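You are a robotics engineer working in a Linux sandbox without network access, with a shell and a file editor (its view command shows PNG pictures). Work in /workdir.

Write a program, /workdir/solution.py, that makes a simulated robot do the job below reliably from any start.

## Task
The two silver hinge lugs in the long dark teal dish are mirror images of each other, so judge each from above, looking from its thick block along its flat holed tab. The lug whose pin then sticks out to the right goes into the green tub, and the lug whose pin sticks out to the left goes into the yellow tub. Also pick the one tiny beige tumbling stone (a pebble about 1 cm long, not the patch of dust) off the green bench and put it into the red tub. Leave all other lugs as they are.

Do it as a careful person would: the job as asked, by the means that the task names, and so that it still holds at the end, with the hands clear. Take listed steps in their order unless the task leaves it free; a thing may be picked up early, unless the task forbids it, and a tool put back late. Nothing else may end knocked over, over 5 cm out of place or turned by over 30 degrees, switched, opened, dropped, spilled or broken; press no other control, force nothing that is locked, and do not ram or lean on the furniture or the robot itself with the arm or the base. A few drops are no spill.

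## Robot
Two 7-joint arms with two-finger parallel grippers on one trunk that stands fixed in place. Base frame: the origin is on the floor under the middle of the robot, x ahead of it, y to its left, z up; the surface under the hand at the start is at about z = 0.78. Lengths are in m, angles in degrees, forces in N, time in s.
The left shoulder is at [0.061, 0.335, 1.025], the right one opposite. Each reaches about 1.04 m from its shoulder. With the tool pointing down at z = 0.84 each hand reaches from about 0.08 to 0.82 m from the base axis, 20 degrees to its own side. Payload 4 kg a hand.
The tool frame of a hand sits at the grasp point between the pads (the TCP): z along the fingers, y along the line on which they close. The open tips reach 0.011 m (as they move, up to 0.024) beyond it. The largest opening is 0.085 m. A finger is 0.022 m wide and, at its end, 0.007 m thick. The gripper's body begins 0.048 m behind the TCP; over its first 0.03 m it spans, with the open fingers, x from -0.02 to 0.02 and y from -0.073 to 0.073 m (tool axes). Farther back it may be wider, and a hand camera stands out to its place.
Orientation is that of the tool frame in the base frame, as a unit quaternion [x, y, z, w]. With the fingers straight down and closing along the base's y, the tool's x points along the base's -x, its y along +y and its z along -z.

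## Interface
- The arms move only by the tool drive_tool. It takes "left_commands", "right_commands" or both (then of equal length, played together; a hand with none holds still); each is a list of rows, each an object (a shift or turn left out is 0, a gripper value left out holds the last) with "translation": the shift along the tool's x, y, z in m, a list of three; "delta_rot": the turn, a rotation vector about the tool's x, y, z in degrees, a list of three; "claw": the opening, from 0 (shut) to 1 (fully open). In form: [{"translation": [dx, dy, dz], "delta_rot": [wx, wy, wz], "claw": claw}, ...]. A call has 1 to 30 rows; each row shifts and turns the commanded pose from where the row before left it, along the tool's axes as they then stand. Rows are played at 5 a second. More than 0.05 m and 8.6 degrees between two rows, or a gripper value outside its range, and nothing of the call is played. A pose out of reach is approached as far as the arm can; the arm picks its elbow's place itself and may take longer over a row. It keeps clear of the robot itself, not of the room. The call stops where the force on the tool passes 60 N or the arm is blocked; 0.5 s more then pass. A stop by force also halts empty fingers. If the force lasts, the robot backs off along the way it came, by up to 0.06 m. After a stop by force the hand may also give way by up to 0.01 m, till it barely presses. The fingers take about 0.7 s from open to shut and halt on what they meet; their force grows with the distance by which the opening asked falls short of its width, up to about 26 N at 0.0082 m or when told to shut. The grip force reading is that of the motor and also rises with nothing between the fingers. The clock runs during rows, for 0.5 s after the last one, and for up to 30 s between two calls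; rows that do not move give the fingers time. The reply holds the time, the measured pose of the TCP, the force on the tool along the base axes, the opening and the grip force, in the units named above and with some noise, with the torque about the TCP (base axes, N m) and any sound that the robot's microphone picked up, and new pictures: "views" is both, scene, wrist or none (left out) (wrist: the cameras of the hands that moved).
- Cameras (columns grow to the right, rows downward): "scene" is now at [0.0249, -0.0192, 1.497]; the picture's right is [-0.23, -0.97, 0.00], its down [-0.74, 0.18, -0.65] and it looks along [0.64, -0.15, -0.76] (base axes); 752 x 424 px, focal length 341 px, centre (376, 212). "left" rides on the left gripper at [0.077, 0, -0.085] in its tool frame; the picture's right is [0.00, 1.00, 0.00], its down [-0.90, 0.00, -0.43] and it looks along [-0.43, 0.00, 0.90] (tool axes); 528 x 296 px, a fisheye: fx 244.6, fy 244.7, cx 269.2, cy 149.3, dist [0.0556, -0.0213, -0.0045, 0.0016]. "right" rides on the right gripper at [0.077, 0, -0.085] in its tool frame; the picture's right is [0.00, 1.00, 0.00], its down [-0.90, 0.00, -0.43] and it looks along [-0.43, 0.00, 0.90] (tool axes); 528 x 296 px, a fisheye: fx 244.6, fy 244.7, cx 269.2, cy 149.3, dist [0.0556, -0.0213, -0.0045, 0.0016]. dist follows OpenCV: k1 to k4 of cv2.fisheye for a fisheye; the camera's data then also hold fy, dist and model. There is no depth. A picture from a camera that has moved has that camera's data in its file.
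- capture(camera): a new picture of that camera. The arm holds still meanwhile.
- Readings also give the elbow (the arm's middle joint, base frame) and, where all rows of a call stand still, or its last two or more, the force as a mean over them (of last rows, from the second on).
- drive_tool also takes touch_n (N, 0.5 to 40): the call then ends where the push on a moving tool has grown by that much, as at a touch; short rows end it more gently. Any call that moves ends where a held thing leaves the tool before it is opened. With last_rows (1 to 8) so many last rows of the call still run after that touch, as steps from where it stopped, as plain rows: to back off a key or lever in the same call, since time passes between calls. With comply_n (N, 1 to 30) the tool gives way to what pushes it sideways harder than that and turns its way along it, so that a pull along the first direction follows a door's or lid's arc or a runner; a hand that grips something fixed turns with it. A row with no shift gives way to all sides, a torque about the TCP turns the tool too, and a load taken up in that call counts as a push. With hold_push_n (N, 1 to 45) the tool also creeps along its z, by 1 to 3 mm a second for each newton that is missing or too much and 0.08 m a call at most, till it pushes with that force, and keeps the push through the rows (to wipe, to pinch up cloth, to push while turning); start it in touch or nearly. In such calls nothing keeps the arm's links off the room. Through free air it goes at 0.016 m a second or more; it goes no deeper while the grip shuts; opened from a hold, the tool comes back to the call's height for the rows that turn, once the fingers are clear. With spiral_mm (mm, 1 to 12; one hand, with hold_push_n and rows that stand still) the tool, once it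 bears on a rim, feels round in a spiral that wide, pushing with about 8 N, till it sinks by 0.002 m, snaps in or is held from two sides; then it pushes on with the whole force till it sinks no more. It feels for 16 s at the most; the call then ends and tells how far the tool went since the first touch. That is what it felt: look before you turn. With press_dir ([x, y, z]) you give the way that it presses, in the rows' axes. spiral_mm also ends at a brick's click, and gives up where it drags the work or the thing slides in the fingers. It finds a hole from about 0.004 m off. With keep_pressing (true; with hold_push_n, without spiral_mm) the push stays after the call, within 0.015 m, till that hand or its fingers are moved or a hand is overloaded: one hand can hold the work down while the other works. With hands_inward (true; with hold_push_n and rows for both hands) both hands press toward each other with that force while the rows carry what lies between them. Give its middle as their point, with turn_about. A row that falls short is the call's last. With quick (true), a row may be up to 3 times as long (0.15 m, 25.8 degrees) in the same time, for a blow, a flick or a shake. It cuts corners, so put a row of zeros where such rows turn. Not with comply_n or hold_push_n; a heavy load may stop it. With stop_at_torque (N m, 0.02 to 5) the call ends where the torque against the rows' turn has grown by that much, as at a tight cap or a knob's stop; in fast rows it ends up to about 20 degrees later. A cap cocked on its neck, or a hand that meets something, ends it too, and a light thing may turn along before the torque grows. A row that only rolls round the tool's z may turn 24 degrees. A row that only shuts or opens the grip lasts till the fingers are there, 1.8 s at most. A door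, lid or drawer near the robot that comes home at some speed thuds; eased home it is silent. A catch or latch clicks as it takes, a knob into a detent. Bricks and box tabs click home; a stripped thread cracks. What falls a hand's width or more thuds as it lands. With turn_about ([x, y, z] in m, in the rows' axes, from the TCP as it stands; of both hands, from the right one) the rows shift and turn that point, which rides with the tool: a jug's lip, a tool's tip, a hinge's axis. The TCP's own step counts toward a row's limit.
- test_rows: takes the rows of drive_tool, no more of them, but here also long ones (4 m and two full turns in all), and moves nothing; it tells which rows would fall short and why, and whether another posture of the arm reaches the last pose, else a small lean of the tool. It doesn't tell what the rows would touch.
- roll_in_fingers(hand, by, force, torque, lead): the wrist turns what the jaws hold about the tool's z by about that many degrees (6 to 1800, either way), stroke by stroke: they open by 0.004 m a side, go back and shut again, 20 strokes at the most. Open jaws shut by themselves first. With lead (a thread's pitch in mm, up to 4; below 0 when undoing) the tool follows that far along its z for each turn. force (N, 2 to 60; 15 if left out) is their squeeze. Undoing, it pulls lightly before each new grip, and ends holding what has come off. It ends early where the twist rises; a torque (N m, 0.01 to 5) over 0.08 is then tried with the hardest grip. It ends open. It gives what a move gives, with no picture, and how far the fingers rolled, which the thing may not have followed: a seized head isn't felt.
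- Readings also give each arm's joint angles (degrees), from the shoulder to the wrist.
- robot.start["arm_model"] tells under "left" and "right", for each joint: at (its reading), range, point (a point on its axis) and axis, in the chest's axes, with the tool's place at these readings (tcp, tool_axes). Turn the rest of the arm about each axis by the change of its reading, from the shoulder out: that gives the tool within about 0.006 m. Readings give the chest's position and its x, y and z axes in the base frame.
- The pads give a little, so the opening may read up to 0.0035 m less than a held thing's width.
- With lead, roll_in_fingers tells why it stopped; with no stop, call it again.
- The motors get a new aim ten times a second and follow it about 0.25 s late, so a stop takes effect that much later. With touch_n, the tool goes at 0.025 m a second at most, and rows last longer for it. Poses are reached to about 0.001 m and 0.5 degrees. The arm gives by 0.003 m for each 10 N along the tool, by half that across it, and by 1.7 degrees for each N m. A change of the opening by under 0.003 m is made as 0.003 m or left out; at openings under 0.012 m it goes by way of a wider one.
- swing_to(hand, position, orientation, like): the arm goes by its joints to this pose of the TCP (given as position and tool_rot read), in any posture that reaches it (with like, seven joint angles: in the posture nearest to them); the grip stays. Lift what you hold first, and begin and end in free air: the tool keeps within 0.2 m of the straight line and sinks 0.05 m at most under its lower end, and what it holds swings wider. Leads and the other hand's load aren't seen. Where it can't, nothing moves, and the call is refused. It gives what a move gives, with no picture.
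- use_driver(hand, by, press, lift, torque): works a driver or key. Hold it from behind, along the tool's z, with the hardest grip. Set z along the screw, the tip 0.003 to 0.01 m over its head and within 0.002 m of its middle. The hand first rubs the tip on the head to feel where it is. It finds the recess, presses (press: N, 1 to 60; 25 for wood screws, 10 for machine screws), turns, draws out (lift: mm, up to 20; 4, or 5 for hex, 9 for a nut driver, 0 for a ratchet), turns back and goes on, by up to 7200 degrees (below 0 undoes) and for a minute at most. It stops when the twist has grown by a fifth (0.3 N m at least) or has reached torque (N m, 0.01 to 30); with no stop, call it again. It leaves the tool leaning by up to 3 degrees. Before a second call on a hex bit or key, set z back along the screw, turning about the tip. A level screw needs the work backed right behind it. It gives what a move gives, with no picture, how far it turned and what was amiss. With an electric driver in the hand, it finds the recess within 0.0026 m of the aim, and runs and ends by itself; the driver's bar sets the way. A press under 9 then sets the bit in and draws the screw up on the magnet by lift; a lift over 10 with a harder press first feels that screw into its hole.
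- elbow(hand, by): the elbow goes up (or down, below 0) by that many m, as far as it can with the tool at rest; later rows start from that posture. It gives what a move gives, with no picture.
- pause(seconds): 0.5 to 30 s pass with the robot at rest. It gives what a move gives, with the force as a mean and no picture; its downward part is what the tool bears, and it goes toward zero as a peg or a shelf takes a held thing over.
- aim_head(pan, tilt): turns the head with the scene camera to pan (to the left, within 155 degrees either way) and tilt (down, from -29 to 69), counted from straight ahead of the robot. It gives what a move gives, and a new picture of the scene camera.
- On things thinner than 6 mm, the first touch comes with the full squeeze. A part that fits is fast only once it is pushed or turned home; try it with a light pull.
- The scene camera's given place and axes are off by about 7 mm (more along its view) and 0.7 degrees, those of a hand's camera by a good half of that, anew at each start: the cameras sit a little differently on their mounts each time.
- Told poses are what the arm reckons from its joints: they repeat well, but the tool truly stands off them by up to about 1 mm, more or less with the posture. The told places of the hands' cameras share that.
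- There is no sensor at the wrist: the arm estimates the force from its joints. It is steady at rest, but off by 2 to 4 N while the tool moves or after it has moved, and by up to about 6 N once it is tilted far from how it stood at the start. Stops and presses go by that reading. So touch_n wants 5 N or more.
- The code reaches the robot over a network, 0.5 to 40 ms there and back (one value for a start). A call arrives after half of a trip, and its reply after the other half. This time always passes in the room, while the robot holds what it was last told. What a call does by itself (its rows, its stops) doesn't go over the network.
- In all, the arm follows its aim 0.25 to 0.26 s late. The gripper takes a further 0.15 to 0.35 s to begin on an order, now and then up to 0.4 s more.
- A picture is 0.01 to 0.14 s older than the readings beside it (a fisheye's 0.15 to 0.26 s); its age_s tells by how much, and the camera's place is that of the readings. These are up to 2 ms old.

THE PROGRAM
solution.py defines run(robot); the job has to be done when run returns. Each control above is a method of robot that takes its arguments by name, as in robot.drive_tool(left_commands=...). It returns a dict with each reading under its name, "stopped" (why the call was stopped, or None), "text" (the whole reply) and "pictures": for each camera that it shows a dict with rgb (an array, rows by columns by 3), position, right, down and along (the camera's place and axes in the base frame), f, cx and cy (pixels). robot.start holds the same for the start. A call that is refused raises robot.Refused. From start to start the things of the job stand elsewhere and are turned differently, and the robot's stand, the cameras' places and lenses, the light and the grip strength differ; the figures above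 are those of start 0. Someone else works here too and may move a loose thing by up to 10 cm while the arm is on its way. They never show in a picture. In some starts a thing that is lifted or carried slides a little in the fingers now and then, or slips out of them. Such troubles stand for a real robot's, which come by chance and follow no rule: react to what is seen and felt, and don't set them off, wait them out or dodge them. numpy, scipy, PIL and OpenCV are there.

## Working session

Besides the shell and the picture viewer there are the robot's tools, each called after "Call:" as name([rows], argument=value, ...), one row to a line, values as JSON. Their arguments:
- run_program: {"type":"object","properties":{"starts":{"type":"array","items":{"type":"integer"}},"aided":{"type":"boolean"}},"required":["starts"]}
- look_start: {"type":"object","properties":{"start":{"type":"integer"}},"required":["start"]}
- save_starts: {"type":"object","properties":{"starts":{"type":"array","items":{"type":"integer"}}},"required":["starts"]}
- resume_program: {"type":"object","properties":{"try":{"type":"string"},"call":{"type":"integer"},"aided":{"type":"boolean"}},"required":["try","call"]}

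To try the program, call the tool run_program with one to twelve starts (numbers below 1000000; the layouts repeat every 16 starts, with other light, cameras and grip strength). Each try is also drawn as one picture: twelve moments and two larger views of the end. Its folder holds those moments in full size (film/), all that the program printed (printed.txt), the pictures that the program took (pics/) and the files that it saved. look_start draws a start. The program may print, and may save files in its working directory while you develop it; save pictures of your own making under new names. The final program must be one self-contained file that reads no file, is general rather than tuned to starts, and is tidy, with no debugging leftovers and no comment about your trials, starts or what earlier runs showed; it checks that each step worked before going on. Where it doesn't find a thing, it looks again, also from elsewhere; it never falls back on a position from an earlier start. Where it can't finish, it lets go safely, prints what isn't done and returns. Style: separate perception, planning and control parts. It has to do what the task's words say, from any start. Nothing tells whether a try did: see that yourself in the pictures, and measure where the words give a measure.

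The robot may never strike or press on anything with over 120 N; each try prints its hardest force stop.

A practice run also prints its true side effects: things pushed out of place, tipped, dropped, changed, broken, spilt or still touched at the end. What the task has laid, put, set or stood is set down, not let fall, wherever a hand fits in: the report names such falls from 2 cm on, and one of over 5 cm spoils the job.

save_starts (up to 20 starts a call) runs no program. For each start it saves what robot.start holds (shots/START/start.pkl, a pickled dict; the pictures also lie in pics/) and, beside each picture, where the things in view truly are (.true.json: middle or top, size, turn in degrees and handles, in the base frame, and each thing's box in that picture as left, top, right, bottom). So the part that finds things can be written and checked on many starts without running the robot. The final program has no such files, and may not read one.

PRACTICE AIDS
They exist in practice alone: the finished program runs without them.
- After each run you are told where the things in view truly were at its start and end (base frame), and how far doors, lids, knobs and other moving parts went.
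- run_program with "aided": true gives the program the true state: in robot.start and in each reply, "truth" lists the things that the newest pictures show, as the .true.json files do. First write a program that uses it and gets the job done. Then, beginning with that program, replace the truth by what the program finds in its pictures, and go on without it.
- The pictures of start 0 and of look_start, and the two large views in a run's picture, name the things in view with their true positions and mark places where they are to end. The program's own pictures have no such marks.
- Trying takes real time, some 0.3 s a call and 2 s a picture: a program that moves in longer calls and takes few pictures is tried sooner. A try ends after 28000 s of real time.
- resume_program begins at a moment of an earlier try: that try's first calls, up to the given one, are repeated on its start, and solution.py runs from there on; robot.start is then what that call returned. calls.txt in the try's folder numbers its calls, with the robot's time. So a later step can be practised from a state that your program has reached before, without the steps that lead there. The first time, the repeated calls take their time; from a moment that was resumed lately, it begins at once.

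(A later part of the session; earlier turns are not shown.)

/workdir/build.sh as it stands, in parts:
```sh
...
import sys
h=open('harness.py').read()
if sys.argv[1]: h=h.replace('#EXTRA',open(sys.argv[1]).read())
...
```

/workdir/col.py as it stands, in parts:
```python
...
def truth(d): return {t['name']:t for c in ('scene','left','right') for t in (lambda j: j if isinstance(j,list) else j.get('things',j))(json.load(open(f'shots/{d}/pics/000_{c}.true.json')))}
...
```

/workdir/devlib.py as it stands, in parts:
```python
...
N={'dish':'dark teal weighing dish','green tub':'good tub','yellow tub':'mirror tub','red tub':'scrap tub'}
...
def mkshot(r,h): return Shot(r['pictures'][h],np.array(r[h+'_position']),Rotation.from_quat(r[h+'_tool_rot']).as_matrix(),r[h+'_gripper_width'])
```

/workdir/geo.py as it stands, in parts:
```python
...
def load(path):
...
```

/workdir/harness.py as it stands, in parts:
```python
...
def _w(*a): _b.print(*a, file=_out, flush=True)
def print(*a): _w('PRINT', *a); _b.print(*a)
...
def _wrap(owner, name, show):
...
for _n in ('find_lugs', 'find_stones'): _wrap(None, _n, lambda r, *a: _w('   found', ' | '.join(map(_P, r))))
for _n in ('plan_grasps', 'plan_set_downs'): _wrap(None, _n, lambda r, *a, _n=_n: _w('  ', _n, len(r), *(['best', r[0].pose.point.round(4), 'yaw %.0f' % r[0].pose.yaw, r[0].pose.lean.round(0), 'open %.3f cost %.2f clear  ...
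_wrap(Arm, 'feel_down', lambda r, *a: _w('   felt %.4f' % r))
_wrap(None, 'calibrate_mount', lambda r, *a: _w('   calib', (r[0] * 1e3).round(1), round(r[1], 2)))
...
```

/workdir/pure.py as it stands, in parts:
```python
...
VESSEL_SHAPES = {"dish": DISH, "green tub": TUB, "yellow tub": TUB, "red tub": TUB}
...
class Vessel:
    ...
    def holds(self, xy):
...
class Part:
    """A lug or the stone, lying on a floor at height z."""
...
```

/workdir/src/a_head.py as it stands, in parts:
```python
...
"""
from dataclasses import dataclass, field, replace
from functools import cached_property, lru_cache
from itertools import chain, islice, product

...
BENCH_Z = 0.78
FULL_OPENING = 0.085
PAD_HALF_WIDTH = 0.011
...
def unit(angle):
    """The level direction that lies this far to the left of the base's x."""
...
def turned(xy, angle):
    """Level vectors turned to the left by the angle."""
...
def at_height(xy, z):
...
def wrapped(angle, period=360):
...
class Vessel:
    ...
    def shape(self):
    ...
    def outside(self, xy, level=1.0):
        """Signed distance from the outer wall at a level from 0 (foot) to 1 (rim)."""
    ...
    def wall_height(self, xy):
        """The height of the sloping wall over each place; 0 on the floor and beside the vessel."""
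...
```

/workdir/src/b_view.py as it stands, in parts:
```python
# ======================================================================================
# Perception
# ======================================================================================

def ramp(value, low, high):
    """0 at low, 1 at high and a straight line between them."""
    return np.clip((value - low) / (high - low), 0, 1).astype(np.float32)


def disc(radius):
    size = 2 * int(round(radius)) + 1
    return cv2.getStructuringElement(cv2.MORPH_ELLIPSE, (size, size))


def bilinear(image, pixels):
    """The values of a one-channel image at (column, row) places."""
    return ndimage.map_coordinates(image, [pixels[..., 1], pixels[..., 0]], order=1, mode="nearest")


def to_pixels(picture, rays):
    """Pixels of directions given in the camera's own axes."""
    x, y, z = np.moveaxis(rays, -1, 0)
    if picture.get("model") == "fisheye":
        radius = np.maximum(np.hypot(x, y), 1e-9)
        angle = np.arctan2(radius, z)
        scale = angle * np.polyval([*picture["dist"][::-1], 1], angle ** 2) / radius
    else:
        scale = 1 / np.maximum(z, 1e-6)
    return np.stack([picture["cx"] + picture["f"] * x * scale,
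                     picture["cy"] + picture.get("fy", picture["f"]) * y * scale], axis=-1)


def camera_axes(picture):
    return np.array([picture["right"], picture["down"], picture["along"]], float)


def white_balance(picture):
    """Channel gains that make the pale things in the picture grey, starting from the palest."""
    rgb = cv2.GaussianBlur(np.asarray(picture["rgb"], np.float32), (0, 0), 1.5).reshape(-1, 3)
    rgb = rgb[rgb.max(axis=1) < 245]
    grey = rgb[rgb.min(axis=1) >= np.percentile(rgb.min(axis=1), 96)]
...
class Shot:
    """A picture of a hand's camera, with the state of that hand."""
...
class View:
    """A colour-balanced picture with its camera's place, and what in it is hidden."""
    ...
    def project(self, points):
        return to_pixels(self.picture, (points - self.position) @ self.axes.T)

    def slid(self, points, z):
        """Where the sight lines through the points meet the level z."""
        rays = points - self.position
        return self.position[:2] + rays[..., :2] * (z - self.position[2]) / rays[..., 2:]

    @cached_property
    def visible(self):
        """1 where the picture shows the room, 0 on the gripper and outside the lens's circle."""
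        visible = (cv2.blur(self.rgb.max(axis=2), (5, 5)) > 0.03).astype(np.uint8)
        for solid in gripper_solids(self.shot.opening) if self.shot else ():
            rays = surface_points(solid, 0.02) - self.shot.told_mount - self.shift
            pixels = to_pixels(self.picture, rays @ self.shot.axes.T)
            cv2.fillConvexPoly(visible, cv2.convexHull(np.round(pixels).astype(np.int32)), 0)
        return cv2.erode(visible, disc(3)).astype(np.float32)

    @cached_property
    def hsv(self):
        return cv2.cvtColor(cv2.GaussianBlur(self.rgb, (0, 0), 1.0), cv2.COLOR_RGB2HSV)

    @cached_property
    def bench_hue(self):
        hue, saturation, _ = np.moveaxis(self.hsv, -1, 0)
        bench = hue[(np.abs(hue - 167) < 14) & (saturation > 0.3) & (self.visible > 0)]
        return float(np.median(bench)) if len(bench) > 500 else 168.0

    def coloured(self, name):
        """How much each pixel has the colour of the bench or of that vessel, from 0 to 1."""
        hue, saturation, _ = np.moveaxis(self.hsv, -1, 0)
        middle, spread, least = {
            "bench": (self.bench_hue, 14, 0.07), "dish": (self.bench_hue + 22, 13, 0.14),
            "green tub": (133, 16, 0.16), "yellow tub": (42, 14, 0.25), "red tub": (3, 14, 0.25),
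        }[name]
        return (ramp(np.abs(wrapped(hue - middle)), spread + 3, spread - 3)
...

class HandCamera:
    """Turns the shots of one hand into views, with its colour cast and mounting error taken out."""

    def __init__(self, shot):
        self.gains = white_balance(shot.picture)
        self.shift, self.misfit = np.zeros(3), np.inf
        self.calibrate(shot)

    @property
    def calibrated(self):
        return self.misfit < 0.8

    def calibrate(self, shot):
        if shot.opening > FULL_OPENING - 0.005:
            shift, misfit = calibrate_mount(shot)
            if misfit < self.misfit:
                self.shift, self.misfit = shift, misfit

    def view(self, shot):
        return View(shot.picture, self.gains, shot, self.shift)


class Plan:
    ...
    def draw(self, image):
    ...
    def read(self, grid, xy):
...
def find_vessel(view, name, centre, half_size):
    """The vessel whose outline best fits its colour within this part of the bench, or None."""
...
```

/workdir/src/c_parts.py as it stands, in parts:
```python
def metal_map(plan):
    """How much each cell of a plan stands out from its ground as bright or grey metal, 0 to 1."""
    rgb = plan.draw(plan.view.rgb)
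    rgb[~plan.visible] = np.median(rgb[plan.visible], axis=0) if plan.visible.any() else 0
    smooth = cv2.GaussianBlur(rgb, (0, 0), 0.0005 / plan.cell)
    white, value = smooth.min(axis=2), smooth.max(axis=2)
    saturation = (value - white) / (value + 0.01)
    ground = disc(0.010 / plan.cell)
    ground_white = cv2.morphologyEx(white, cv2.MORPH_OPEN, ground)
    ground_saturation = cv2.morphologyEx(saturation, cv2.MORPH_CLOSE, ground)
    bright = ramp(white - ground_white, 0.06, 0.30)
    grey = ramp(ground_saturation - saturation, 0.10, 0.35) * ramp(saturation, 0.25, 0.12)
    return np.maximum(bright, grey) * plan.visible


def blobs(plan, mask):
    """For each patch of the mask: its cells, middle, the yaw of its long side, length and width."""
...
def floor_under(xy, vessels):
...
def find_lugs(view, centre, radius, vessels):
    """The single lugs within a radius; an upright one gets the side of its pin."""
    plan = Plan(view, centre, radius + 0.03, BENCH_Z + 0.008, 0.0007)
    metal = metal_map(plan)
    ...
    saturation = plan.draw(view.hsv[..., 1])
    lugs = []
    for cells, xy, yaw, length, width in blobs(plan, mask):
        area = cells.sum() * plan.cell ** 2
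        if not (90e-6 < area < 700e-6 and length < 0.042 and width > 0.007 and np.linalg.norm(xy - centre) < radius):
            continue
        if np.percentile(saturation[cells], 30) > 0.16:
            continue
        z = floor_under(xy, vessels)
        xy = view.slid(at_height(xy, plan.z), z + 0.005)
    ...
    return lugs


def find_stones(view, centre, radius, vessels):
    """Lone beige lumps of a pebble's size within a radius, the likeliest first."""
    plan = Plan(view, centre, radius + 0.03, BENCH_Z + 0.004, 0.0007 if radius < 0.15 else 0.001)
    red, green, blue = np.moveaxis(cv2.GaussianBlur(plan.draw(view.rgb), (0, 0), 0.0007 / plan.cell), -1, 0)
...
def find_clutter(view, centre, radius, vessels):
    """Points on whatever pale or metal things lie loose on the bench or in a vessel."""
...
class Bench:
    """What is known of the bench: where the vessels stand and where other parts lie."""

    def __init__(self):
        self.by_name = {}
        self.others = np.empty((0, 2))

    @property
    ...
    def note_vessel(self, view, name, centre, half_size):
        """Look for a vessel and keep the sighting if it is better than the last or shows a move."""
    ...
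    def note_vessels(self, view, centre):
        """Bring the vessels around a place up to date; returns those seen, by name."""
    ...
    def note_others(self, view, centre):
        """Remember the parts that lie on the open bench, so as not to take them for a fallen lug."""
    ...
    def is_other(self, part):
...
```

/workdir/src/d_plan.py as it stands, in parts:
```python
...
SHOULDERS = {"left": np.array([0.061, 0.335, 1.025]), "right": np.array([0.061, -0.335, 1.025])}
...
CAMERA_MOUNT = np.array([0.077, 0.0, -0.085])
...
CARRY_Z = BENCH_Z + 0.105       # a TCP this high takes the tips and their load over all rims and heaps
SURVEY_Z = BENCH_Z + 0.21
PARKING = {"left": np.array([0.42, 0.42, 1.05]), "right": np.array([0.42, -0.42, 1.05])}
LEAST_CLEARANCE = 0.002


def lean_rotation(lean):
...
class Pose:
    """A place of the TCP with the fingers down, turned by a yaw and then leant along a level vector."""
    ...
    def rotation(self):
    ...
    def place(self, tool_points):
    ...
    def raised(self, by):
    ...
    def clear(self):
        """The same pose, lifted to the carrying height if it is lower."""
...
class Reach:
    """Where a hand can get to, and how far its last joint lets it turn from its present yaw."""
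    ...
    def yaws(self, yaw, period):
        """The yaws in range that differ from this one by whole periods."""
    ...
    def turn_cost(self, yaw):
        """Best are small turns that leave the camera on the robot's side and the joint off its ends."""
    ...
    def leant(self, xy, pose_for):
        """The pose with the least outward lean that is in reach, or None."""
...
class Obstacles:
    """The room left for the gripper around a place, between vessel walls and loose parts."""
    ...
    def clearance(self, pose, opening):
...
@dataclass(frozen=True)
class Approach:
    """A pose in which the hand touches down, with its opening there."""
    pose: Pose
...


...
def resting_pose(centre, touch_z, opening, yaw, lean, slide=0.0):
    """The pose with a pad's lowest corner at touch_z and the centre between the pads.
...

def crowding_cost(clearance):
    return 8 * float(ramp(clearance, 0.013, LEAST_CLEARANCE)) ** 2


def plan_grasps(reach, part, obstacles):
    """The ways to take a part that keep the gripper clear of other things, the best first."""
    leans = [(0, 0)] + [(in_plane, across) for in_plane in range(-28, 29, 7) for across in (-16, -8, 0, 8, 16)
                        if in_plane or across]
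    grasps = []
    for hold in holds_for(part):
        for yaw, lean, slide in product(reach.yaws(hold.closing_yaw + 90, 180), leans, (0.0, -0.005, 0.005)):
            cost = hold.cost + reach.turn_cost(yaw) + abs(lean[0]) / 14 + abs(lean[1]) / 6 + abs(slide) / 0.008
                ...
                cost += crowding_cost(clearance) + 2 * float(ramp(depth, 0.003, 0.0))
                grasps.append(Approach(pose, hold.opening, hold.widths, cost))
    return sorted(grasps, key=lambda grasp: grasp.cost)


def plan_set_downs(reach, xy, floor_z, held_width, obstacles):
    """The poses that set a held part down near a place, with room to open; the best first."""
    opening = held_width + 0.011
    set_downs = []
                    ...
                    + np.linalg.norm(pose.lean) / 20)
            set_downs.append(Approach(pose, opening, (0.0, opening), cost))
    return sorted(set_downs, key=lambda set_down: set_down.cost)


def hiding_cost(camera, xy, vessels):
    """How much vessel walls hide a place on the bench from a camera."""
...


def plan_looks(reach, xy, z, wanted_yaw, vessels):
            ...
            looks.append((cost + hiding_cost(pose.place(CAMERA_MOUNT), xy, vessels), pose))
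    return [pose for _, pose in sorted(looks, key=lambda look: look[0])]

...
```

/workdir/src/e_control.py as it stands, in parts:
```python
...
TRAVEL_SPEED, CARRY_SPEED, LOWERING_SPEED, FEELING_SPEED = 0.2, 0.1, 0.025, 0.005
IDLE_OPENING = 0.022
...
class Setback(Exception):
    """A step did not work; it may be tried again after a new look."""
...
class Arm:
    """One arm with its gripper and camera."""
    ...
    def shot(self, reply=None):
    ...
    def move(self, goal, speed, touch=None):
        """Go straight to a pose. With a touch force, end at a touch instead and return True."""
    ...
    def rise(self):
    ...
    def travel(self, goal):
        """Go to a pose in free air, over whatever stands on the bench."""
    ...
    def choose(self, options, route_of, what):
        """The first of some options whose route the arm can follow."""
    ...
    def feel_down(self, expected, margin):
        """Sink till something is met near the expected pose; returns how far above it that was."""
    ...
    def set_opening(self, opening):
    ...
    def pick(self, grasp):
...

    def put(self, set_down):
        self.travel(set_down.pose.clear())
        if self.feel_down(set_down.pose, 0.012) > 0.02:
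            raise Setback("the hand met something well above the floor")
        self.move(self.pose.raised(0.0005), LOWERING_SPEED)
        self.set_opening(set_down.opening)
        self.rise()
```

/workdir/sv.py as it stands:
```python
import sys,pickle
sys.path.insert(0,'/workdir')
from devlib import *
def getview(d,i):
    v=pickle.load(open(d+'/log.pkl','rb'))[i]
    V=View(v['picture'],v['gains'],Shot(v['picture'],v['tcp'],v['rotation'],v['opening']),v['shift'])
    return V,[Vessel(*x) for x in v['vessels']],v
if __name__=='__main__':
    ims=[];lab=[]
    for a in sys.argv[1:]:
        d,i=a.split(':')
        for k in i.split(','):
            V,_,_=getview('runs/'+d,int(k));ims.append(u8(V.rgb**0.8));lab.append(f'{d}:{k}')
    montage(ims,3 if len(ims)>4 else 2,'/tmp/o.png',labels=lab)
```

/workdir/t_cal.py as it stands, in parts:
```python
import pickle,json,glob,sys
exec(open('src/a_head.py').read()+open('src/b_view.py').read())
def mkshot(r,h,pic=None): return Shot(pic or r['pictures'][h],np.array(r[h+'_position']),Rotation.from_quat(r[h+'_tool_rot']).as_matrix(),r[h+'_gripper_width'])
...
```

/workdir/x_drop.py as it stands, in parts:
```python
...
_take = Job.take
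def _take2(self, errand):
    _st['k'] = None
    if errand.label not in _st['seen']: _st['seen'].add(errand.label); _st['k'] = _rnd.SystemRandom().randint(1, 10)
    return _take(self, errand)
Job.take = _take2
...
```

View /tmp/o.png

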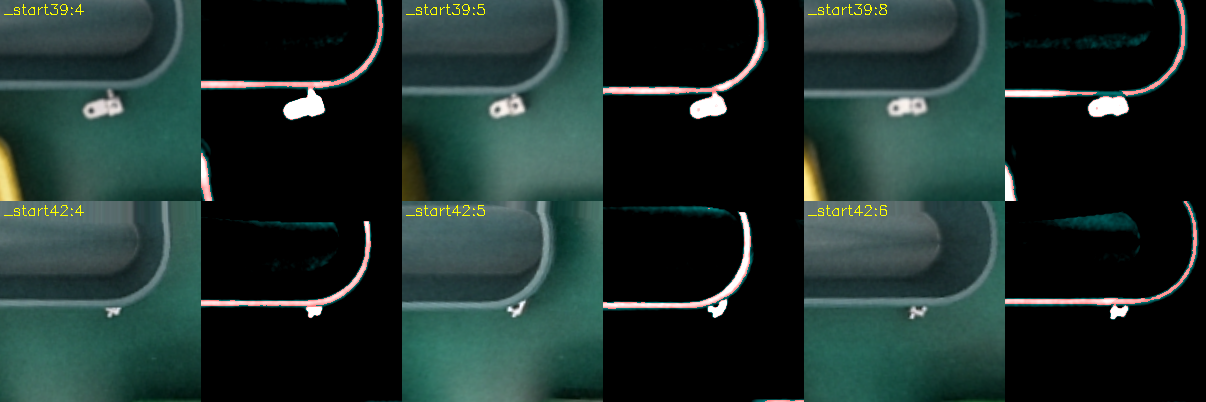

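```bash
cd /workdir; cat > lg.py <<'E'
import sys,glob
from sv import *
import devlib
old=devlib.metal_map
def mk(mode):
    def f(plan):
        m=old(plan);v=plan.view
        if mode==1: return m*(1-plan.draw(np.max([v.coloured(n) for n in VESSEL_SHAPES],axis=0)))
        if mode==2: return m*(1-plan.draw(np.maximum(v.coloured('dish'),ramp(v.hsv[...,1],0.3,0.45))))
        return m
    return f
res={}
for d in sorted(sum([glob.glob(f'runs/{a}*') for a in sys.argv[1:]],[])):
    if d.endswith('010_start41'): continue
    L=pickle.load(open(d+'/log.pkl','rb'));done=set()
    for i,v in enumerate(L):
        T=[t for t in v['truth'] if 'hinge lug' in t['name'] and t['centre'][2]<0.80 and np.linalg.norm(np.array(t['centre'][:2])-v['xy'])<0.13]
        heap=[t for t in v['truth'] if t['name']=='scrap tub']
        ves=[Vessel(*x) for x in v['vessels']];red=[x for x in ves if x.name=='red tub'][0]
        T=[t for t in T if t['centre'][1]<red.xy[1]-0.26]
        key=(tuple(v['tcp'].round(2)),tuple(map(lambda t:tuple(t['centre']),T)))
        if not T or key in done: continue
        done.add(key)
        V=View(v['picture'],v['gains'],Shot(v['picture'],v['tcp'],v['rotation'],v['opening']),v['shift'])
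        for mode in (0,1,2):
            devlib.metal_map=mk(mode)
            F=find_lugs(V,v['xy'],0.15,ves)
            for t in T:
                c=np.array(t['centre'][:2]);where=next((x.name for x in ves if x.holds(c)),'bench')
                f=[l for l in F if np.linalg.norm(l.xy-c)<0.016]
                res.setdefault((where,t['tilt']<10,v['tcp'][2]>0.95,mode),[]).append((len(f)>0,bool(f and f[0].pin),f[0].length*1e3 if f else np.nan,f[0].width*1e3 if f else np.nan))
for k in sorted(res):
    A=np.array(res[k],float);print(k,len(A),'found %.2f pin %.2f len %.1f wid %.1f'%tuple(np.nanmean(A,axis=0)))
E
time python lg.py 009_start1 009_start3 010 2>&1 | grep -v Warn
```

```text
  A=np.array(res[k],float);print(k,len(A),'found %.2f pin %.2f len %.1f wid %.1f'%tuple(np.nanmean(A,axis=0)))
('bench', False, np.False_, 0) 10 found 0.90 pin 0.10 len 28.1 wid 16.4
('bench', False, np.False_, 1) 10 found 0.90 pin 0.10 len 27.8 wid 16.4
('bench', False, np.False_, 2) 10 found 0.90 pin 0.10 len 28.0 wid 16.4
('bench', False, np.True_, 0) 20 found 0.45 pin 0.00 len 27.9 wid 17.4
('bench', False, np.True_, 1) 20 found 0.45 pin 0.00 len 27.4 wid 17.2
('bench', False, np.True_, 2) 20 found 0.45 pin 0.00 len 27.9 wid 17.4
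('bench', True, np.False_, 0) 3 found 0.00 pin 0.00 len nan wid nan
('bench', True, np.False_, 1) 3 found 1.00 pin 1.00 len 35.0 wid 20.5
('bench', True, np.False_, 2) 3 found 1.00 pin 1.00 len 35.0 wid 20.5
('bench', True, np.True_, 0) 10 found 0.00 pin 0.00 len nan wid nan
('bench', True, np.True_, 1) 10 found 0.80 pin 0.50 len 31.7 wid 18.5
('bench', True, np.True_, 2) 10 found 0.80 pin 0.50 len 31.6 wid 18.5
('dish', False, np.False_, 0) 3 found 1.00 pin 0.00 len 24.7 wid 11.1
('dish', False, np.False_, 1) 3 found 1.00 pin 0.00 len 24.4 wid 10.4
('dish', False, np.False_, 2) 3 found 1.00 pin 0.00 len 24.4 wid 10.4
('dish', False, np.True_, 0) 4 found 0.75 pin 0.00 len 22.6 wid 10.6
('dish', False, np.True_, 1) 4 found 0.75 pin 0.00 len 22.4 wid 9.6
('dish', False, np.True_, 2) 4 found 0.75 pin 0.00 len 22.4 wid 9.6
('dish', True, np.False_, 0) 42 found 1.00 pin 1.00 len 28.8 wid 21.5
('dish', True, np.False_, 1) 42 found 1.00 pin 1.00 len 28.8 wid 21.5
('dish', True, np.False_, 2) 42 found 1.00 pin 1.00 len 28.8 wid 21.5
('dish', True, np.True_, 0) 65 found 0.98 pin 0.98 len 29.5 wid 21.5
('dish', True, np.True_, 1) 65 found 1.00 pin 1.00 len 29.5 wid 21.5
('dish', True, np.True_, 2) 65 found 1.00 pin 1.00 len 29.5 wid 21.5
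('green tub', False, np.False_, 0) 5 found 1.00 pin 0.00 len 28.5 wid 16.4
('green tub', False, np.False_, 1) 5 found 1.00 pin 0.00 len 27.8 wid 15.5
('green tub', False, np.False_, 2) 5 found 1.00 pin 0.00 len 28.5 wid 16.4
('green tub', False, np.True_, 0) 8 found 0.50 pin 0.00 len 28.6 wid 17.0
('green tub', False, np.True_, 1) 8 found 1.00 pin 0.00 len 24.4 wid 13.7
('green tub', False, np.True_, 2) 8 found 1.00 pin 0.00 len 31.7 wid 23.0
('green tub', True, np.False_, 0) 8 found 1.00 pin 1.00 len 30.0 wid 23.6
('green tub', True, np.False_, 1) 8 found 1.00 pin 1.00 len 29.3 wid 22.8
('green tub', True, np.False_, 2) 8 found 1.00 pin 1.00 len 30.0 wid 23.6
('green tub', True, np.True_, 0) 1 found 1.00 pin 1.00 len 32.0 wid 22.8
('green tub', True, np.True_, 1) 1 found 1.00 pin 1.00 len 30.2 wid 20.3
('green tub', True, np.True_, 2) 1 found 1.00 pin 1.00 len 32.0 wid 22.8
('yellow tub', False, np.False_, 0) 1 found 1.00 pin 0.00 len 32.4 wid 15.1
('yellow tub', False, np.False_, 1) 1 found 1.00 pin 0.00 len 21.6 wid 12.2
('yellow tub', False, np.False_, 2) 1 found 1.00 pin 0.00 len 31.2 wid 14.2
('yellow tub', True, np.False_, 0) 7 found 1.00 pin 1.00 len 30.0 wid 21.0
('yellow tub', True, np.False_, 1) 7 found 1.00 pin 1.00 len 28.5 wid 17.5
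('yellow tub', True, np.False_, 2) 7 found 1.00 pin 1.00 len 29.4 wid 19.9
real	1m44.657s
user	1m27.784s
sys	0m7.892s
```

```bash
cd /workdir; python - <<'E'
def sub(f,a,b):
    s=open(f).read(); assert s.count(a)==1,(f,a,s.count(a)); open(f,'w').write(s.replace(a,b))
def between(f,a,b,new):
    s=open(f).read(); i=s.index(a); j=s.index(b,i) if b else len(s); open(f,'w').write(s[:i]+new+s[j:])
f='src/b_view.py'
between(f,'    @cached_property\n    def bench_hue','class HandCamera','''    @cached_property
    def bench_hsv(self):
        hue, saturation, _ = np.moveaxis(self.hsv, -1, 0)
        bench = self.hsv[(np.abs(hue - 167) < 14) & (saturation > 0.3) & (self.visible > 0)]
        return np.median(bench, axis=0) if len(bench) > 500 else np.array([168.0, 0.45, 0.5])

    def coloured(self, name):
        """How much each pixel has the colour of the bench or of that vessel, from 0 to 1."""
        hue, saturation, value = np.moveaxis(self.hsv, -1, 0)
        bench_hue, _, bench_value = self.bench_hsv
        middle, spread, least = {
            "bench": (bench_hue, 14, 0.07), "dish": (bench_hue + 22, 13, 0.14),
            "green tub": (133, 16, 0.16), "yellow tub": (42, 14, 0.25), "red tub": (3, 14, 0.25),
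        }[name]
        match = (ramp(np.abs(wrapped(hue - middle)), spread + 3, spread - 3)
                 * ramp(saturation, 0.7 * least, 1.3 * least))
        return match * ramp(value / bench_value, 1.55, 1.3) if name == "dish" else match


''')
f='src/c_parts.py'
sub(f,'''    return np.maximum(bright, grey) * plan.visible
''','''    plastic = np.maximum(plan.view.coloured("dish"), ramp(plan.view.hsv[..., 1], 0.3, 0.45))
    return np.maximum(bright, grey) * (1 - plan.draw(plastic)) * plan.visible
''')
sub(f,'''    lugs = []
    for cells, xy, yaw, length, width in blobs(plan, mask):
        area = cells.sum() * plan.cell ** 2
        if not (90e-6 < area < 700e-6 and length < 0.042 and width > 0.007 and np.linalg.norm(xy - centre) < radius):
            continue
        if np.percentile(saturation[cells], 30) > 0.16:
            continue
''','''    least_area = 80e-6 if radius < CLOSE_RADIUS else 45e-6      # a survey may show only part of a lug
    lugs = []
    for cells, xy, yaw, length, width in blobs(plan, mask):
        if not (least_area < cells.sum() * plan.cell ** 2 < 700e-6 and length < 0.042 and width > 0.006
                and np.linalg.norm(xy - centre) < radius and np.percentile(saturation[cells], 30) < 0.16):
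            continue
''')
s=open(f).read().replace('radius < 0.15','radius < CLOSE_RADIUS');open(f,'w').write(s)
sub('src/b_view.py','''def ramp(value''','''CLOSE_RADIUS = 0.15             # a search within less than this is a close look, not a survey


def ramp(value''')
sub(f,'''    def __init__(self):
        self.by_name = {}
        self.others = np.empty((0, 2))
''','''    def __init__(self, views):
        self.by_name = {}
        self.others = np.empty((0, 2))
        for name in VESSEL_SHAPES:
            seen = list(filter(None, (find_vessel(view, name, (0.65, 0.0), (0.3, 0.7)) for view in views)))
            if seen:
                self.by_name[name] = min(seen, key=lambda vessel: vessel.doubt)
''')
f='src/d_plan.py'
sub(f,'LEAST_CLEARANCE = 0.002\n','LEAST_CLEARANCE = 0.002\nSHIFT, SHIFT_HEIGHT = 0.032, 0.028      # how far a vessel is drawn aside, and how high the tips then are\n')
sub(f,'''        for yaw, lean, slide in product(reach.yaws(hold.closing_yaw + 90, 180), leans, (0.0, -0.005, 0.005)):''','''        for yaw, lean, slide in product(reach.yaws(hold.closing_yaw + 90, 180), leans, slides):''')
sub(f,'''                        if in_plane or across]
''','''                        if in_plane or across]
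    slides = (0.0, -0.004, 0.004, -0.0075, 0.0075)
''')
between(f,'def hiding_cost',None,'''def plan_shifts(reach, xy, vessels, others):
    """Strokes (vessel, from, to) inside a vessel that draw it away from a part by its wall; the best first."""
    tip_z, steps = BENCH_Z + SHIFT_HEIGHT, np.arange(0, 0.13, 0.001)

    def pose_at(place):
        return reach.leant(place, lambda lean: resting_pose(at_height(place, tip_z), tip_z, 0.0, reach.yaw, lean)[0])

    shifts = []
    for vessel, turn in product(vessels, (0, 90, 180, 270)):
        direction = unit(vessel.yaw + turn)
        moved = replace(vessel, xy=vessel.xy + SHIFT * direction)
        gain = min(moved.outside(xy), 0.04) - vessel.outside(xy)
        if vessel.holds(xy) or gain < 0.012 or np.sum(moved.outside(others, 0.0) < 0) > 20:
            continue
        to_wall = steps[np.argmax(vessel.wall_height(vessel.xy + steps[:, None] * direction) > SHIFT_HEIGHT)]
        stroke = pose_at(vessel.xy), pose_at(moved.xy + (to_wall - PAD_HALF_WIDTH) * direction)
        if all(stroke):
            shifts.append((vessel.outside(xy) - gain, (moved, *stroke)))
    return [shift for _, shift in sorted(shifts, key=lambda shift: shift[0])]


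def hiding_cost(camera, xy, vessels):
    """How much vessel walls hide a place on the bench from a camera."""
    cost = 0.0
    for vessel in vessels:
        at_rim = xy + (camera[:2] - xy) * vessel.shape.height / (camera[2] - BENCH_Z)
        cost += 3 * float(ramp(vessel.outside(at_rim) * (-1 if vessel.holds(xy) else 1), 0.018, 0.0))
    return cost


def plan_looks(reach, xy, z, wanted_yaw, vessels):
    """Poses at a height from which the hand's camera sees a place past these vessels, the best first."""
    offsets = np.array([(0.025, 0.0), (0.06, 0.0), (0.025, 0.09), (0.025, -0.09)])
    looks = []
    for yaw, offset in product(reach.yaws(wanted_yaw, 15), offsets):
        def aimed(lean):
            pose = Pose(at_height(xy + turned(offset, yaw), BENCH_Z), yaw, lean)
            pointing = pose.rotation.apply([0, 0, 1])
            return replace(pose, point=pose.point + pointing * (z - BENCH_Z) / pointing[2])

        pose = reach.leant(xy, aimed)
        if pose:
            cost = abs(wrapped(yaw - wanted_yaw)) / 100 + reach.turn_cost(yaw) + 10 * np.linalg.norm(offset)
            looks.append((cost + hiding_cost(pose.place(CAMERA_MOUNT), xy, vessels), pose))
    return [pose for _, pose in sorted(looks, key=lambda look: look[0])]


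def hand_for(xy):
    return "left" if xy[1] > 0 else "right"


def vantages_around(xy, turn=0.0):
    """Surveys (hand, place, yaw) over a place and then from four sides, which show what lies under a rim."""
    sides = [(xy + 0.13 * unit(turn + side), wrapped(turn + side + 90, 180)) for side in (90, -90, 0, 180)]
    return [(hand_for(xy), place, yaw) for place, yaw in [(xy, 0.0)] + sides]


def vantages_over_bench(first):
    """Surveys (hand, place, yaw) that together cover the bench in reach, the nearest to a place first."""
    places = [np.array(xy) for xy in product((0.58, 0.74), np.arange(-0.54, 0.55, 0.18))]
    places.sort(key=lambda xy: (hand_for(xy) != hand_for(first), np.linalg.norm(xy - first)))
    return [(hand_for(xy), xy, 0.0) for xy in places]
''')
f='src/e_control.py'
sub(f,'''        self.move(self.pose.raised(0.0005), LOWERING_SPEED)
        self.set_opening(set_down.opening)
        self.rise()
''','''        self.release()

    def release(self):
        self.move(self.pose.raised(0.0005), LOWERING_SPEED)
        self.set_opening(self.opening + RELEASE_GAP)
        self.rise()

    def put_below(self):
        """Set the held part down on whatever lies under the hand."""
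        self.move(self.pose.raised(BENCH_Z - self.pose.point[2]), LOWERING_SPEED, touch=6)
        self.release()

    def stroke(self, start, end):
        """Go down to a pose with shut fingers and push gently across to another."""
        self.set_opening(0.0)
        self.travel(start.clear())
        if not self.move(start, LOWERING_SPEED, touch=9):
            self.move(end, LOWERING_SPEED, touch=9)
        self.rise()
''')
sub('src/d_plan.py','opening = held_width + 0.011','opening = held_width + RELEASE_GAP')
sub('src/d_plan.py','LEAST_CLEARANCE = 0.002\n','LEAST_CLEARANCE = 0.002\nRELEASE_GAP = 0.011\n')
open('src/f_job.py','w').write('''# ======================================================================================
# The job
# ======================================================================================

ATTEMPTS = 8


@dataclass(eq=False)
class Errand:
    """One part and the tub it belongs in."""
    label: str
    tub: str
    pin: str = None             # the side of a lug's pin; None for the stone
    xy: np.ndarray = None       # where the part was last seen, set down or lost
    handled: bool = False       # the fingers have been at it, so it may lie any way up
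    done: bool = False

    def distance(self, part):
        return np.inf if self.xy is None else np.linalg.norm(part.xy - self.xy)


class Job:
    def __init__(self, robot):
        self.arms = {hand: Arm(robot, hand) for hand in SHOULDERS}
        self.arm = self.arms["right"]
        shots = {hand: arm.shot(robot.start) for hand, arm in self.arms.items()}
        self.cameras = {hand: HandCamera(shot) for hand, shot in shots.items()}
        scene = robot.start["pictures"]["scene"]
        self.bench = Bench([View(scene, white_balance(scene))]
                           + [self.cameras[hand].view(shot) for hand, shot in shots.items()])
        self.lugs = [Errand("the lug with its pin to the right", "green tub", "right"),
                     Errand("the lug with its pin to the left", "yellow tub", "left")]
        self.errands = self.lugs + [Errand("the stone", "red tub")]
        self.shifted = set()    # the names of the vessels that have been drawn aside, which is done only once

    # ---- moving and looking

    def park(self, arm):
        if np.linalg.norm(arm.pose.point - PARKING[arm.hand]) > 0.05:
            arm.rise()
            reach = arm.reach
            poses = [Pose(PARKING[arm.hand], yaw) for yaw in sorted(reach.yaws(0, 15), key=reach.turn_cost)]
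            arm.travel(arm.choose(poses, lambda pose: [pose], "to its resting place"))

    def use(self, hand):
        """Work with this hand from now on, with the other out of its way."""
        self.arm = self.arms[hand]
        for arm in self.arms.values():
            if arm is not self.arm:
                self.park(arm)

    def view(self, xy):
        """A view from where the hand is, and the vessels that it shows around a place."""
        arm, camera = self.arm, self.cameras[self.arm.hand]
        if not (camera.calibrated or arm.holding):
            arm.set_opening(FULL_OPENING)
            camera.calibrate(arm.shot())
        if not arm.holding:
            arm.set_opening(IDLE_OPENING)
        view = camera.view(arm.shot())
        return view, self.bench.note_vessels(view, xy)

    def look(self, xy, z, yaw=0.0, past=()):
        arm = self.arm
        arm.rise()
        poses = plan_looks(arm.reach, xy, z, yaw, past)
        arm.travel(arm.choose(poses, lambda pose: [pose], "to look there"))
        return self.view(xy)

    def survey(self, vantages):
        """The place, the view and the vessels seen, for each vantage that a hand can get to."""
        for hand, xy, yaw in vantages:
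            if not self.arm.holding:
                self.use(hand)
            try:
                yield (xy, *self.look(xy, SURVEY_Z, yaw))
            except Dropped:
                raise
            except Setback:
                continue

    # ---- finding

    def locate_vessel(self, name):
        """Find a vessel from above; returns the view that shows it, and its middle."""
        known = self.bench.by_name.get(name)
        first = known.xy if known else np.array([0.6, 0.0])
        for xy, view, seen in self.survey((vantages_around(first) if known else []) + vantages_over_bench(first)):
            vessel = seen.get(name) or self.bench.note_vessel(view, name, xy, 0.25)
            if vessel and np.linalg.norm(vessel.xy - xy) > 0.04:
                _, view, seen = next(self.survey(vantages_around(vessel.xy)), (xy, view, seen))
                vessel = seen.get(name)
            if vessel and vessel.fit > 0.65:
                return view, vessel.xy
        raise Setback(f"the {name} was not found")

    def twin_among(self, twin, lugs):
        """Which of these lugs is that of the other errand, if any."""
        if twin.done:
            alike = [lug for lug in lugs if self.bench.by_name[twin.tub].holds(lug.xy)]
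        else:
            alike = [lug for lug in lugs if twin.distance(lug) < 0.012
                     or (lug.pin == twin.pin and self.bench.by_name["dish"].holds(lug.xy))]
        return min(alike, key=twin.distance, default=None)

    def sightings(self, errand, view, xy, radius):
        """What in a view may be the errand's part, the likeliest first."""
        if errand.pin is None:
            return find_stones(view, xy, radius, self.bench.vessels)
        lugs = find_lugs(view, xy, radius, self.bench.vessels)
        twin = next(other for other in self.lugs if other is not errand)
        twin_lug, dish = self.twin_among(twin, lugs), self.bench.by_name["dish"]
        if not errand.handled:
            if twin_lug and not twin.handled:
                twin.xy = twin_lug.xy
            judged = [lug for lug in lugs if lug.pin == errand.pin and dish.outside(lug.xy) < 0.07]
            if judged or not twin.done:
                return sorted(judged, key=lambda lug: dish.outside(lug.xy))
            lugs = [lug for lug in lugs if dish.holds(lug.xy)]
        lugs = [lug for lug in lugs if lug is not twin_lug and not self.bench.is_other(lug)]
        lugs.sort(key=lambda lug: (lug.pin != errand.pin, errand.distance(lug)))
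        return [lug if lug.pin == errand.pin and lug.score > 0.85 else replace(lug, pin=None) for lug in lugs]

    def search(self, errand, attempt):
        """Sightings of the errand's part in views around its last place, from other sides at each attempt."""
        first = errand.xy if errand.xy is not None else self.bench.by_name["dish" if errand.pin else errand.tub].xy
        vantages = vantages_around(first, 35 * attempt) + ([] if errand.pin else vantages_over_bench(first))
        for xy, view, _ in self.survey(vantages):
            centre, radius = (first, 0.2) if errand.pin else (xy, 0.38)
            yield from self.sightings(errand, view, centre, radius)

    def obstacles(self, view, part):
        clutter = find_clutter(view, part.xy, 0.12, self.bench.vessels)
        middle = part.xy + (0.008 * unit(part.yaw) if part.pin else 0)
        clutter = clutter[np.linalg.norm(clutter - middle, axis=1) > part.length / 2 + 0.007]
        return Obstacles(part.xy, self.bench.vessels, clutter)

    def close_in(self, errand, part):
        """Look at a sighting from close by till it stays put; returns the part and a grasp, each if any."""
        yaw = self.arm.pose.yaw
        for looks_left in reversed(range(5)):
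            view, _ = self.look(part.xy, CARRY_Z, yaw, self.bench.vessels)
            before, part = part, next(iter(self.sightings(errand, view, part.xy, 0.1)), None)
            if part is None:
                return None, None
            errand.xy = part.xy
            grasps = plan_grasps(self.arm.reach, part, self.obstacles(view, part))
            if not grasps:
                return part, None
            grasp = self.arm.choose(grasps, lambda grasp: [grasp.pose.clear(), grasp.pose], "to the part")
            yaw = grasp.pose.yaw
            if np.linalg.norm(part.xy - before.xy) < 0.004 and (abs(yaw - self.arm.pose.yaw) < 50 or looks_left < 3):
                return part, grasp
        raise Setback("it did not stay in one place")

    def lies_in_tub(self, errand):
        """Whether the part is seen in its tub, from close by or else from higher up."""
        for z, turn in ((CARRY_Z, 0), (SURVEY_Z, 0), (CARRY_Z, 60), (CARRY_Z, -60)):
            view, _ = self.look(self.bench.by_name[errand.tub].xy, z, self.arm.pose.yaw + turn)
            tub = self.bench.by_name[errand.tub]
            if any(tub.holds(part.xy) for part in self.sightings(errand, view, tub.xy, 0.08)):
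                return True
        return False

    # ---- handling

    def prepare(self, errand):
        """See where the part is to come from and go to, and what else lies there."""
        for name in (errand.tub, "dish") if errand.pin else (errand.tub,):
            self.bench.note_others(*self.locate_vessel(name))

    def uncover(self, part):
        """Make room for the fingers by drawing a vessel a little away from the part."""
        vessels = [vessel for vessel in self.bench.vessels if vessel.name not in self.shifted]
        shifts = plan_shifts(self.arm.reach, part.xy, vessels, self.bench.others)
        moved, start, end = self.arm.choose(shifts, lambda shift: [shift[1].clear(), *shift[1:]], "to the part")
        self.shifted.add(moved.name)
        self.arm.stroke(start, end)
        self.bench.by_name[moved.name] = replace(moved, doubt=SHIFT)
        raise Setback(f"it lay too close to the {moved.name}, which was drawn aside")

    def take(self, errand, attempt):
        """Pick the part up, unless it has fallen into a corner of its own tub."""
        for sighting in self.search(errand, attempt):
            self.use(hand_for((sighting.xy + self.bench.by_name[errand.tub].xy) / 2))
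            part, grasp = self.close_in(errand, sighting)
            if part is None:
                continue
            if grasp:
                errand.handled = True
                self.arm.pick(grasp)
            elif not self.bench.by_name[errand.tub].holds(part.xy):
                self.uncover(part)
            return
        raise Setback("it was not found")

    def set_down_at(self, xy):
        arm, vessels = self.arm, self.bench.vessels
        obstacles = Obstacles(xy, vessels, self.bench.others)
        set_downs = plan_set_downs(arm.reach, xy, floor_under(xy, vessels), arm.opening, obstacles)
        return arm.choose(set_downs, lambda pose: [pose.clear(), pose], "down")

    def bring(self, errand):
        """Carry the held part over its tub, see that the tub is still there, and set the part down."""
        for _ in range(5):
            xy = self.bench.by_name[errand.tub].xy
            self.arm.travel(self.set_down_at(xy).clear())
            seen = self.view(xy)[1].get(errand.tub)
            if seen is None or seen.fit < 0.6:
                self.locate_vessel(errand.tub)
            elif np.linalg.norm(seen.xy - xy) < 0.012:
                set_down = self.set_down_at(self.bench.by_name[errand.tub].xy)
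                self.arm.put(set_down)
                errand.xy = set_down.point[:2]
                return
        raise Setback(f"the {errand.tub} did not stay in one place")

    def deliver(self, errand):
        for attempt in range(ATTEMPTS):
            try:
                if not errand.handled:
                    self.prepare(errand)
                if not self.arm.holding:
                    self.take(errand, attempt)
                if self.arm.holding:
                    self.bring(errand)
                errand.done = self.lies_in_tub(errand)
                if errand.done:
                    return
                raise Setback(f"it is not seen in the {errand.tub}")
            except Setback as setback:
                print(f"{errand.label}: {setback}")
                if isinstance(setback, Dropped):
                    errand.xy = self.arm.pose.point[:2]

    def let_go(self, errand):
        """Set a part that is still held down where it was taken, or else right under the hand."""
        with suppress(Setback):
            if self.arm.holding:
                self.arm.put(self.set_down_at(errand.xy))
        with suppress(Setback):
            if self.arm.holding:
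                self.arm.put_below()

    def run(self):
        for errand in self.errands:
            if not self.arm.holding:
                self.deliver(errand)
                self.let_go(errand)
        for arm in self.arms.values():
            try:
                self.park(arm)
            except Setback as setback:
                print(setback)
        for errand in self.errands:
            print(f"{'Done' if errand.done else 'NOT DONE'}: {errand.label} into the {errand.tub}")


def run(robot):
    Job(robot).run()
''')
sub('src/a_head.py','from dataclasses','from contextlib import suppress\nfrom dataclasses')
sub('src/a_head.py','import chain, islice, product','import islice, product')
f='src/d_plan.py'
sub(f,'''            set_downs.append(Approach(pose, opening, (0.0, opening), cost))
    return sorted(set_downs, key=lambda set_down: set_down.cost)''','''            set_downs.append((cost, pose))
    return cheapest_first(set_downs)''')
sub(f,'''    return [shift for _, shift in sorted(shifts, key=lambda shift: shift[0])]''','''    return cheapest_first(shifts)''')
sub(f,'''    return [pose for _, pose in sorted(looks, key=lambda look: look[0])]''','''    return cheapest_first(looks)''')
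sub(f,'''def crowding_cost''','''def cheapest_first(options):
    """The options of some (cost, option) pairs, in order of cost."""
    return [option for _, option in sorted(options, key=lambda pair: pair[0])]


def crowding_cost''')
s=open(f).read().replace('class Approach:\n    """A pose in which the hand touches down, with its opening there."""','class Grasp:\n    """A pose in which the open hand touches down around a part."""').replace('Approach(','Grasp(');open(f,'w').write(s)
f='src/e_control.py'
sub(f,'''    def put(self, set_down):
        self.travel(set_down.pose.clear())
        if self.feel_down(set_down.pose, 0.012) > 0.02:''','''    def put(self, pose):
        self.travel(pose.clear())
        if self.feel_down(pose, 0.012) > 0.02:''')
f='harness.py'
between(f,"for _n in ('plan_grasps'","_wrap(Arm, 'feel_down'","""_wrap(None, 'plan_grasps', lambda r, *a: _w('   plan_grasps', len(r), *(['best', r[0].pose.point.round(4), 'yaw %.0f' % r[0].pose.yaw, r[0].pose.lean.round(0), 'open %.3f cost %.2f clear %.3f' % (r[0].opening, r[0].cost, a[-1].clearance(r[0].pose, r[0].opening))] if r else [])))
_wrap(None, 'plan_set_downs', lambda r, *a: _w('   plan_set_downs', len(r), *(['best', r[0].point.round(4), 'yaw %.0f' % r[0].yaw, r[0].lean.round(0)] if r else [])))
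_wrap(None, 'plan_shifts', lambda r, *a: _w('   plan_shifts', [(m.name, m.xy.round(3), s.point.round(3), e.point.round(3)) for m, s, e in r]))
""")
s=open('x_drop.py').read().replace('_take2(self, errand)','_take2(self, errand, a)').replace('_take(self, errand)','_take(self, errand, a)');open('x_drop.py','w').write(s)
E
./build.sh; cat > init.py <<'E'
from col import *
E=[]
for d in sorted(os.listdir('shots'),key=int):
    S=pickle.load(open(f'shots/{d}/start.pkl','rb'));T=truth(d);sc=S['pictures']['scene']
    cams={h:HandCamera(mkshot(S,h)) for h in ('left','right')}
    B=Bench([View(sc,white_balance(sc))]+[cams[h].view(mkshot(S,h)) for h in cams])
    e=[np.linalg.norm(B.by_name[n].xy-T[N[n]]['centre'][:2])*1e3 if n in B.by_name and N[n] in T else np.nan for n in N]
    E.append(e+[c.misfit for c in cams.values()])
    if not np.all(np.array(e)<45) or max(E[-1][4:])>0.8: print(d,np.round(E[-1],1),[n for n in N if n not in B.by_name],flush=True)
print(np.nanpercentile(E,[50,90,100],axis=0))
E
time python init.py
```

```text
1292 pure.py
11 [ nan 31.1  6.   5.4  0.4  0.2] []
101 [ nan 11.7  9.7  4.7  0.4  0.4] []
108 [ nan  3.8 26.7  4.1  0.5  0.4] []
111 [ nan 17.5 24.4  4.8  0.4  0.4] []
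114 [ nan 19.3 24.3  4.1  0.2  0.4] []
115 [ nan 26.4  7.2  4.2  0.5  0.2] []
135 [ nan 25.7  5.5  5.2  0.5  0.2] []
144 [ nan 23.6 11.1  4.4  0.4  0.4] []
146 [ nan  7.1 11.9  3.5  0.3  0.5] []
149 [ 3.9 19.2 48.7  6.   0.4  0.7] []
[[ 3.4  21.51  5.75  4.21  0.34  0.37]
 [ 5.39 28.96 22.28  6.38  0.54  0.53]
 [ 8.53 37.06 48.73  7.24  0.74  0.73]]
real	2m33.513s
user	2m19.590s
sys	0m3.496s
```

```bash
cd /workdir; cat > t3.py <<'E'
from col import *
for d in (11,101,108,111,114,115,135,144,146):
    S=pickle.load(open(f'shots/{d}/start.pkl','rb'));T=truth(d);sc=S['pictures']['scene']
    cams={h:HandCamera(mkshot(S,h)) for h in ('left','right')}
    V=[View(sc,white_balance(sc))]+[cams[h].view(mkshot(S,h)) for h in cams]
    print(d,np.array(T['scrap tub']['centre'][:2])+(0.035,-0.46),[(s.xy.round(3),round(s.fit,2),round(float(s.doubt),3)) if s else None for s in [find_vessel(v,'dish',(0.65,0),(0.3,0.7)) for v in V]],[n for n in T if 'dish' in n])
E
python t3.py
```

```text
11 [ 0.61 -0.24] [(array([ 0.62, -0.23]), 0.73, 0.05), (array([ 0.61, -0.23]), 0.68, 0.032), (array([ 0.6 , -0.24]), 0.79, 0.011)] []
101 [ 0.56 -0.24] [(array([ 0.58, -0.25]), 0.73, 0.049), (array([ 0.56, -0.24]), 0.77, 0.025), (array([ 0.56, -0.24]), 0.83, 0.007)] []
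108 [ 0.61 -0.29] [(array([ 0.61, -0.28]), 0.73, 0.05), (array([ 0.61, -0.29]), 0.76, 0.03), (array([ 0.61, -0.29]), 0.75, 0.015)] []
111 [ 0.61 -0.29] [(array([ 0.61, -0.29]), 0.74, 0.049), (array([ 0.61, -0.29]), 0.74, 0.029), (array([ 0.61, -0.29]), 0.74, 0.016)] []
114 [ 0.61 -0.24] [(array([ 0.61, -0.24]), 0.75, 0.048), (array([ 0.61, -0.24]), 0.74, 0.025), (array([ 0.61, -0.24]), 0.81, 0.01)] []
115 [ 0.61 -0.24] [(array([ 0.64, -0.24]), 0.77, 0.048), (array([ 0.61, -0.24]), 0.73, 0.026), (array([ 0.6 , -0.24]), 0.79, 0.012)] []
135 [ 0.61 -0.24] [(array([ 0.62, -0.26]), 0.76, 0.047), (array([ 0.6 , -0.23]), 0.72, 0.029), (array([ 0.61, -0.24]), 0.77, 0.014)] []
144 [ 0.61 -0.34] [(array([ 0.62, -0.34]), 0.73, 0.05), (array([ 0.61, -0.33]), 0.75, 0.022), (array([ 0.61, -0.34]), 0.73, 0.015)] []
146 [ 0.61 -0.24] [(array([ 0.59, -0.25]), 0.75, 0.047), (array([ 0.61, -0.23]), 0.74, 0.027), (array([ 0.61, -0.24]), 0.75, 0.014)] []
```

```bash
cd /workdir; cat > feas.py <<'E'
from devlib import *
import time
rng=np.random.default_rng(0)
ves=[Vessel('dish',np.array([0.61,-0.34]),90.),Vessel('green tub',np.array([0.77,-0.18]),90.),Vessel('yellow tub',np.array([0.77,-0.36]),100.),Vessel('red tub',np.array([0.575,0.12]),90.)]
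none=np.empty((0,2))
def corners(p): return p.xy+turned(np.array([(a*p.length/2,b*p.width/2) for a,b in ((1,.4),(1,-.4),(-1,.6),(-1,-.6),(0,1),(0,-1))]),p.yaw)
def sample(v,inside,kind):
    while 1:
        xy=v.xy+rng.uniform(-0.15,0.15,2)
        p=Part(kind,xy,floor_under(xy,ves),rng.uniform(-180,180),*((0.027,rng.choice([0.012,0.017,0.021])) if kind=='lug' else (0.011,0.008)))
        o=v.outside(corners(p),0.0)
        if inside and -0.012<o.max()<-0.003: return p
        if not inside and 0<o.min()<0.025 and all(w.outside(corners(p),0.0).min()>0 for w in ves) and xy[0]<max(v.xy[0],0.7) and xy[0]>0.52: return p
for v,inside,kind in [(ves[0],1,'lug'),(ves[1],1,'lug'),(ves[3],1,'stone'),(ves[0],0,'lug'),(ves[1],0,'lug'),(ves[2],0,'lug'),(ves[3],0,'stone')]:
    R=Reach('left' if kind=='stone' else 'right',0,-320,25);n=[0,0,0];ts=[];cs=[]
    for k in range(14):
        p=sample(v,inside,kind);t=time.time();V=list(ves);used=set()
        for s in range(3):
            g=plan_grasps(R,p,Obstacles(p.xy,V,none))
            if s==0: ts.append(time.time()-t)
            if g: n[min(s,1)]+=1;cs.append(g[0].cost);break
            sh=plan_shifts(R,p.xy,[w for w in V if w.name not in used],none)
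            if not sh: n[2]+=1;break
            m=sh[0][0];used.add(m.name);V=[m if w.name==m.name else w for w in V]
    print(v.name,inside,kind,'direct/shift/fail',n,'time %.1f'%max(ts),np.round(sorted(cs),1),flush=True)
E
python feas.py
```

```text
dish 1 lug direct/shift/fail [7, 0, 7] time 0.4 [2.1 3.8 5.2 5.7 6.5 6.9 8.6]
green tub 1 lug direct/shift/fail [5, 0, 9] time 0.5 [ 4.7  6.2  6.9 10.4 12.4]
red tub 1 stone direct/shift/fail [7, 0, 7] time 1.5 [ 4.5  9.2 10.5 10.6 10.6 10.9 12.9]
dish 0 lug direct/shift/fail [7, 7, 0] time 0.3 [1.3 1.7 1.9 2.  3.2 3.8 4.1 5.5 5.9 6.2 7.8 8.  8.1 8.4]
green tub 0 lug direct/shift/fail [2, 12, 0] time 0.3 [1.7 1.8 2.2 2.3 2.7 2.7 3.6 3.9 4.7 5.6 6.4 8.7 9.3 9.5]
yellow tub 0 lug direct/shift/fail [4, 10, 0] time 0.7 [ 1.9  3.7  3.9  4.8  5.2  5.3  6.1  7.3  7.5  7.6  8.4  8.5 10.4 12.2]
red tub 0 stone direct/shift/fail [3, 11, 0] time 1.7 [0.2 0.6 1.  1.  1.  1.  1.2 1.5 1.7 2.  3.4 5.6 6.2 7.4]
```

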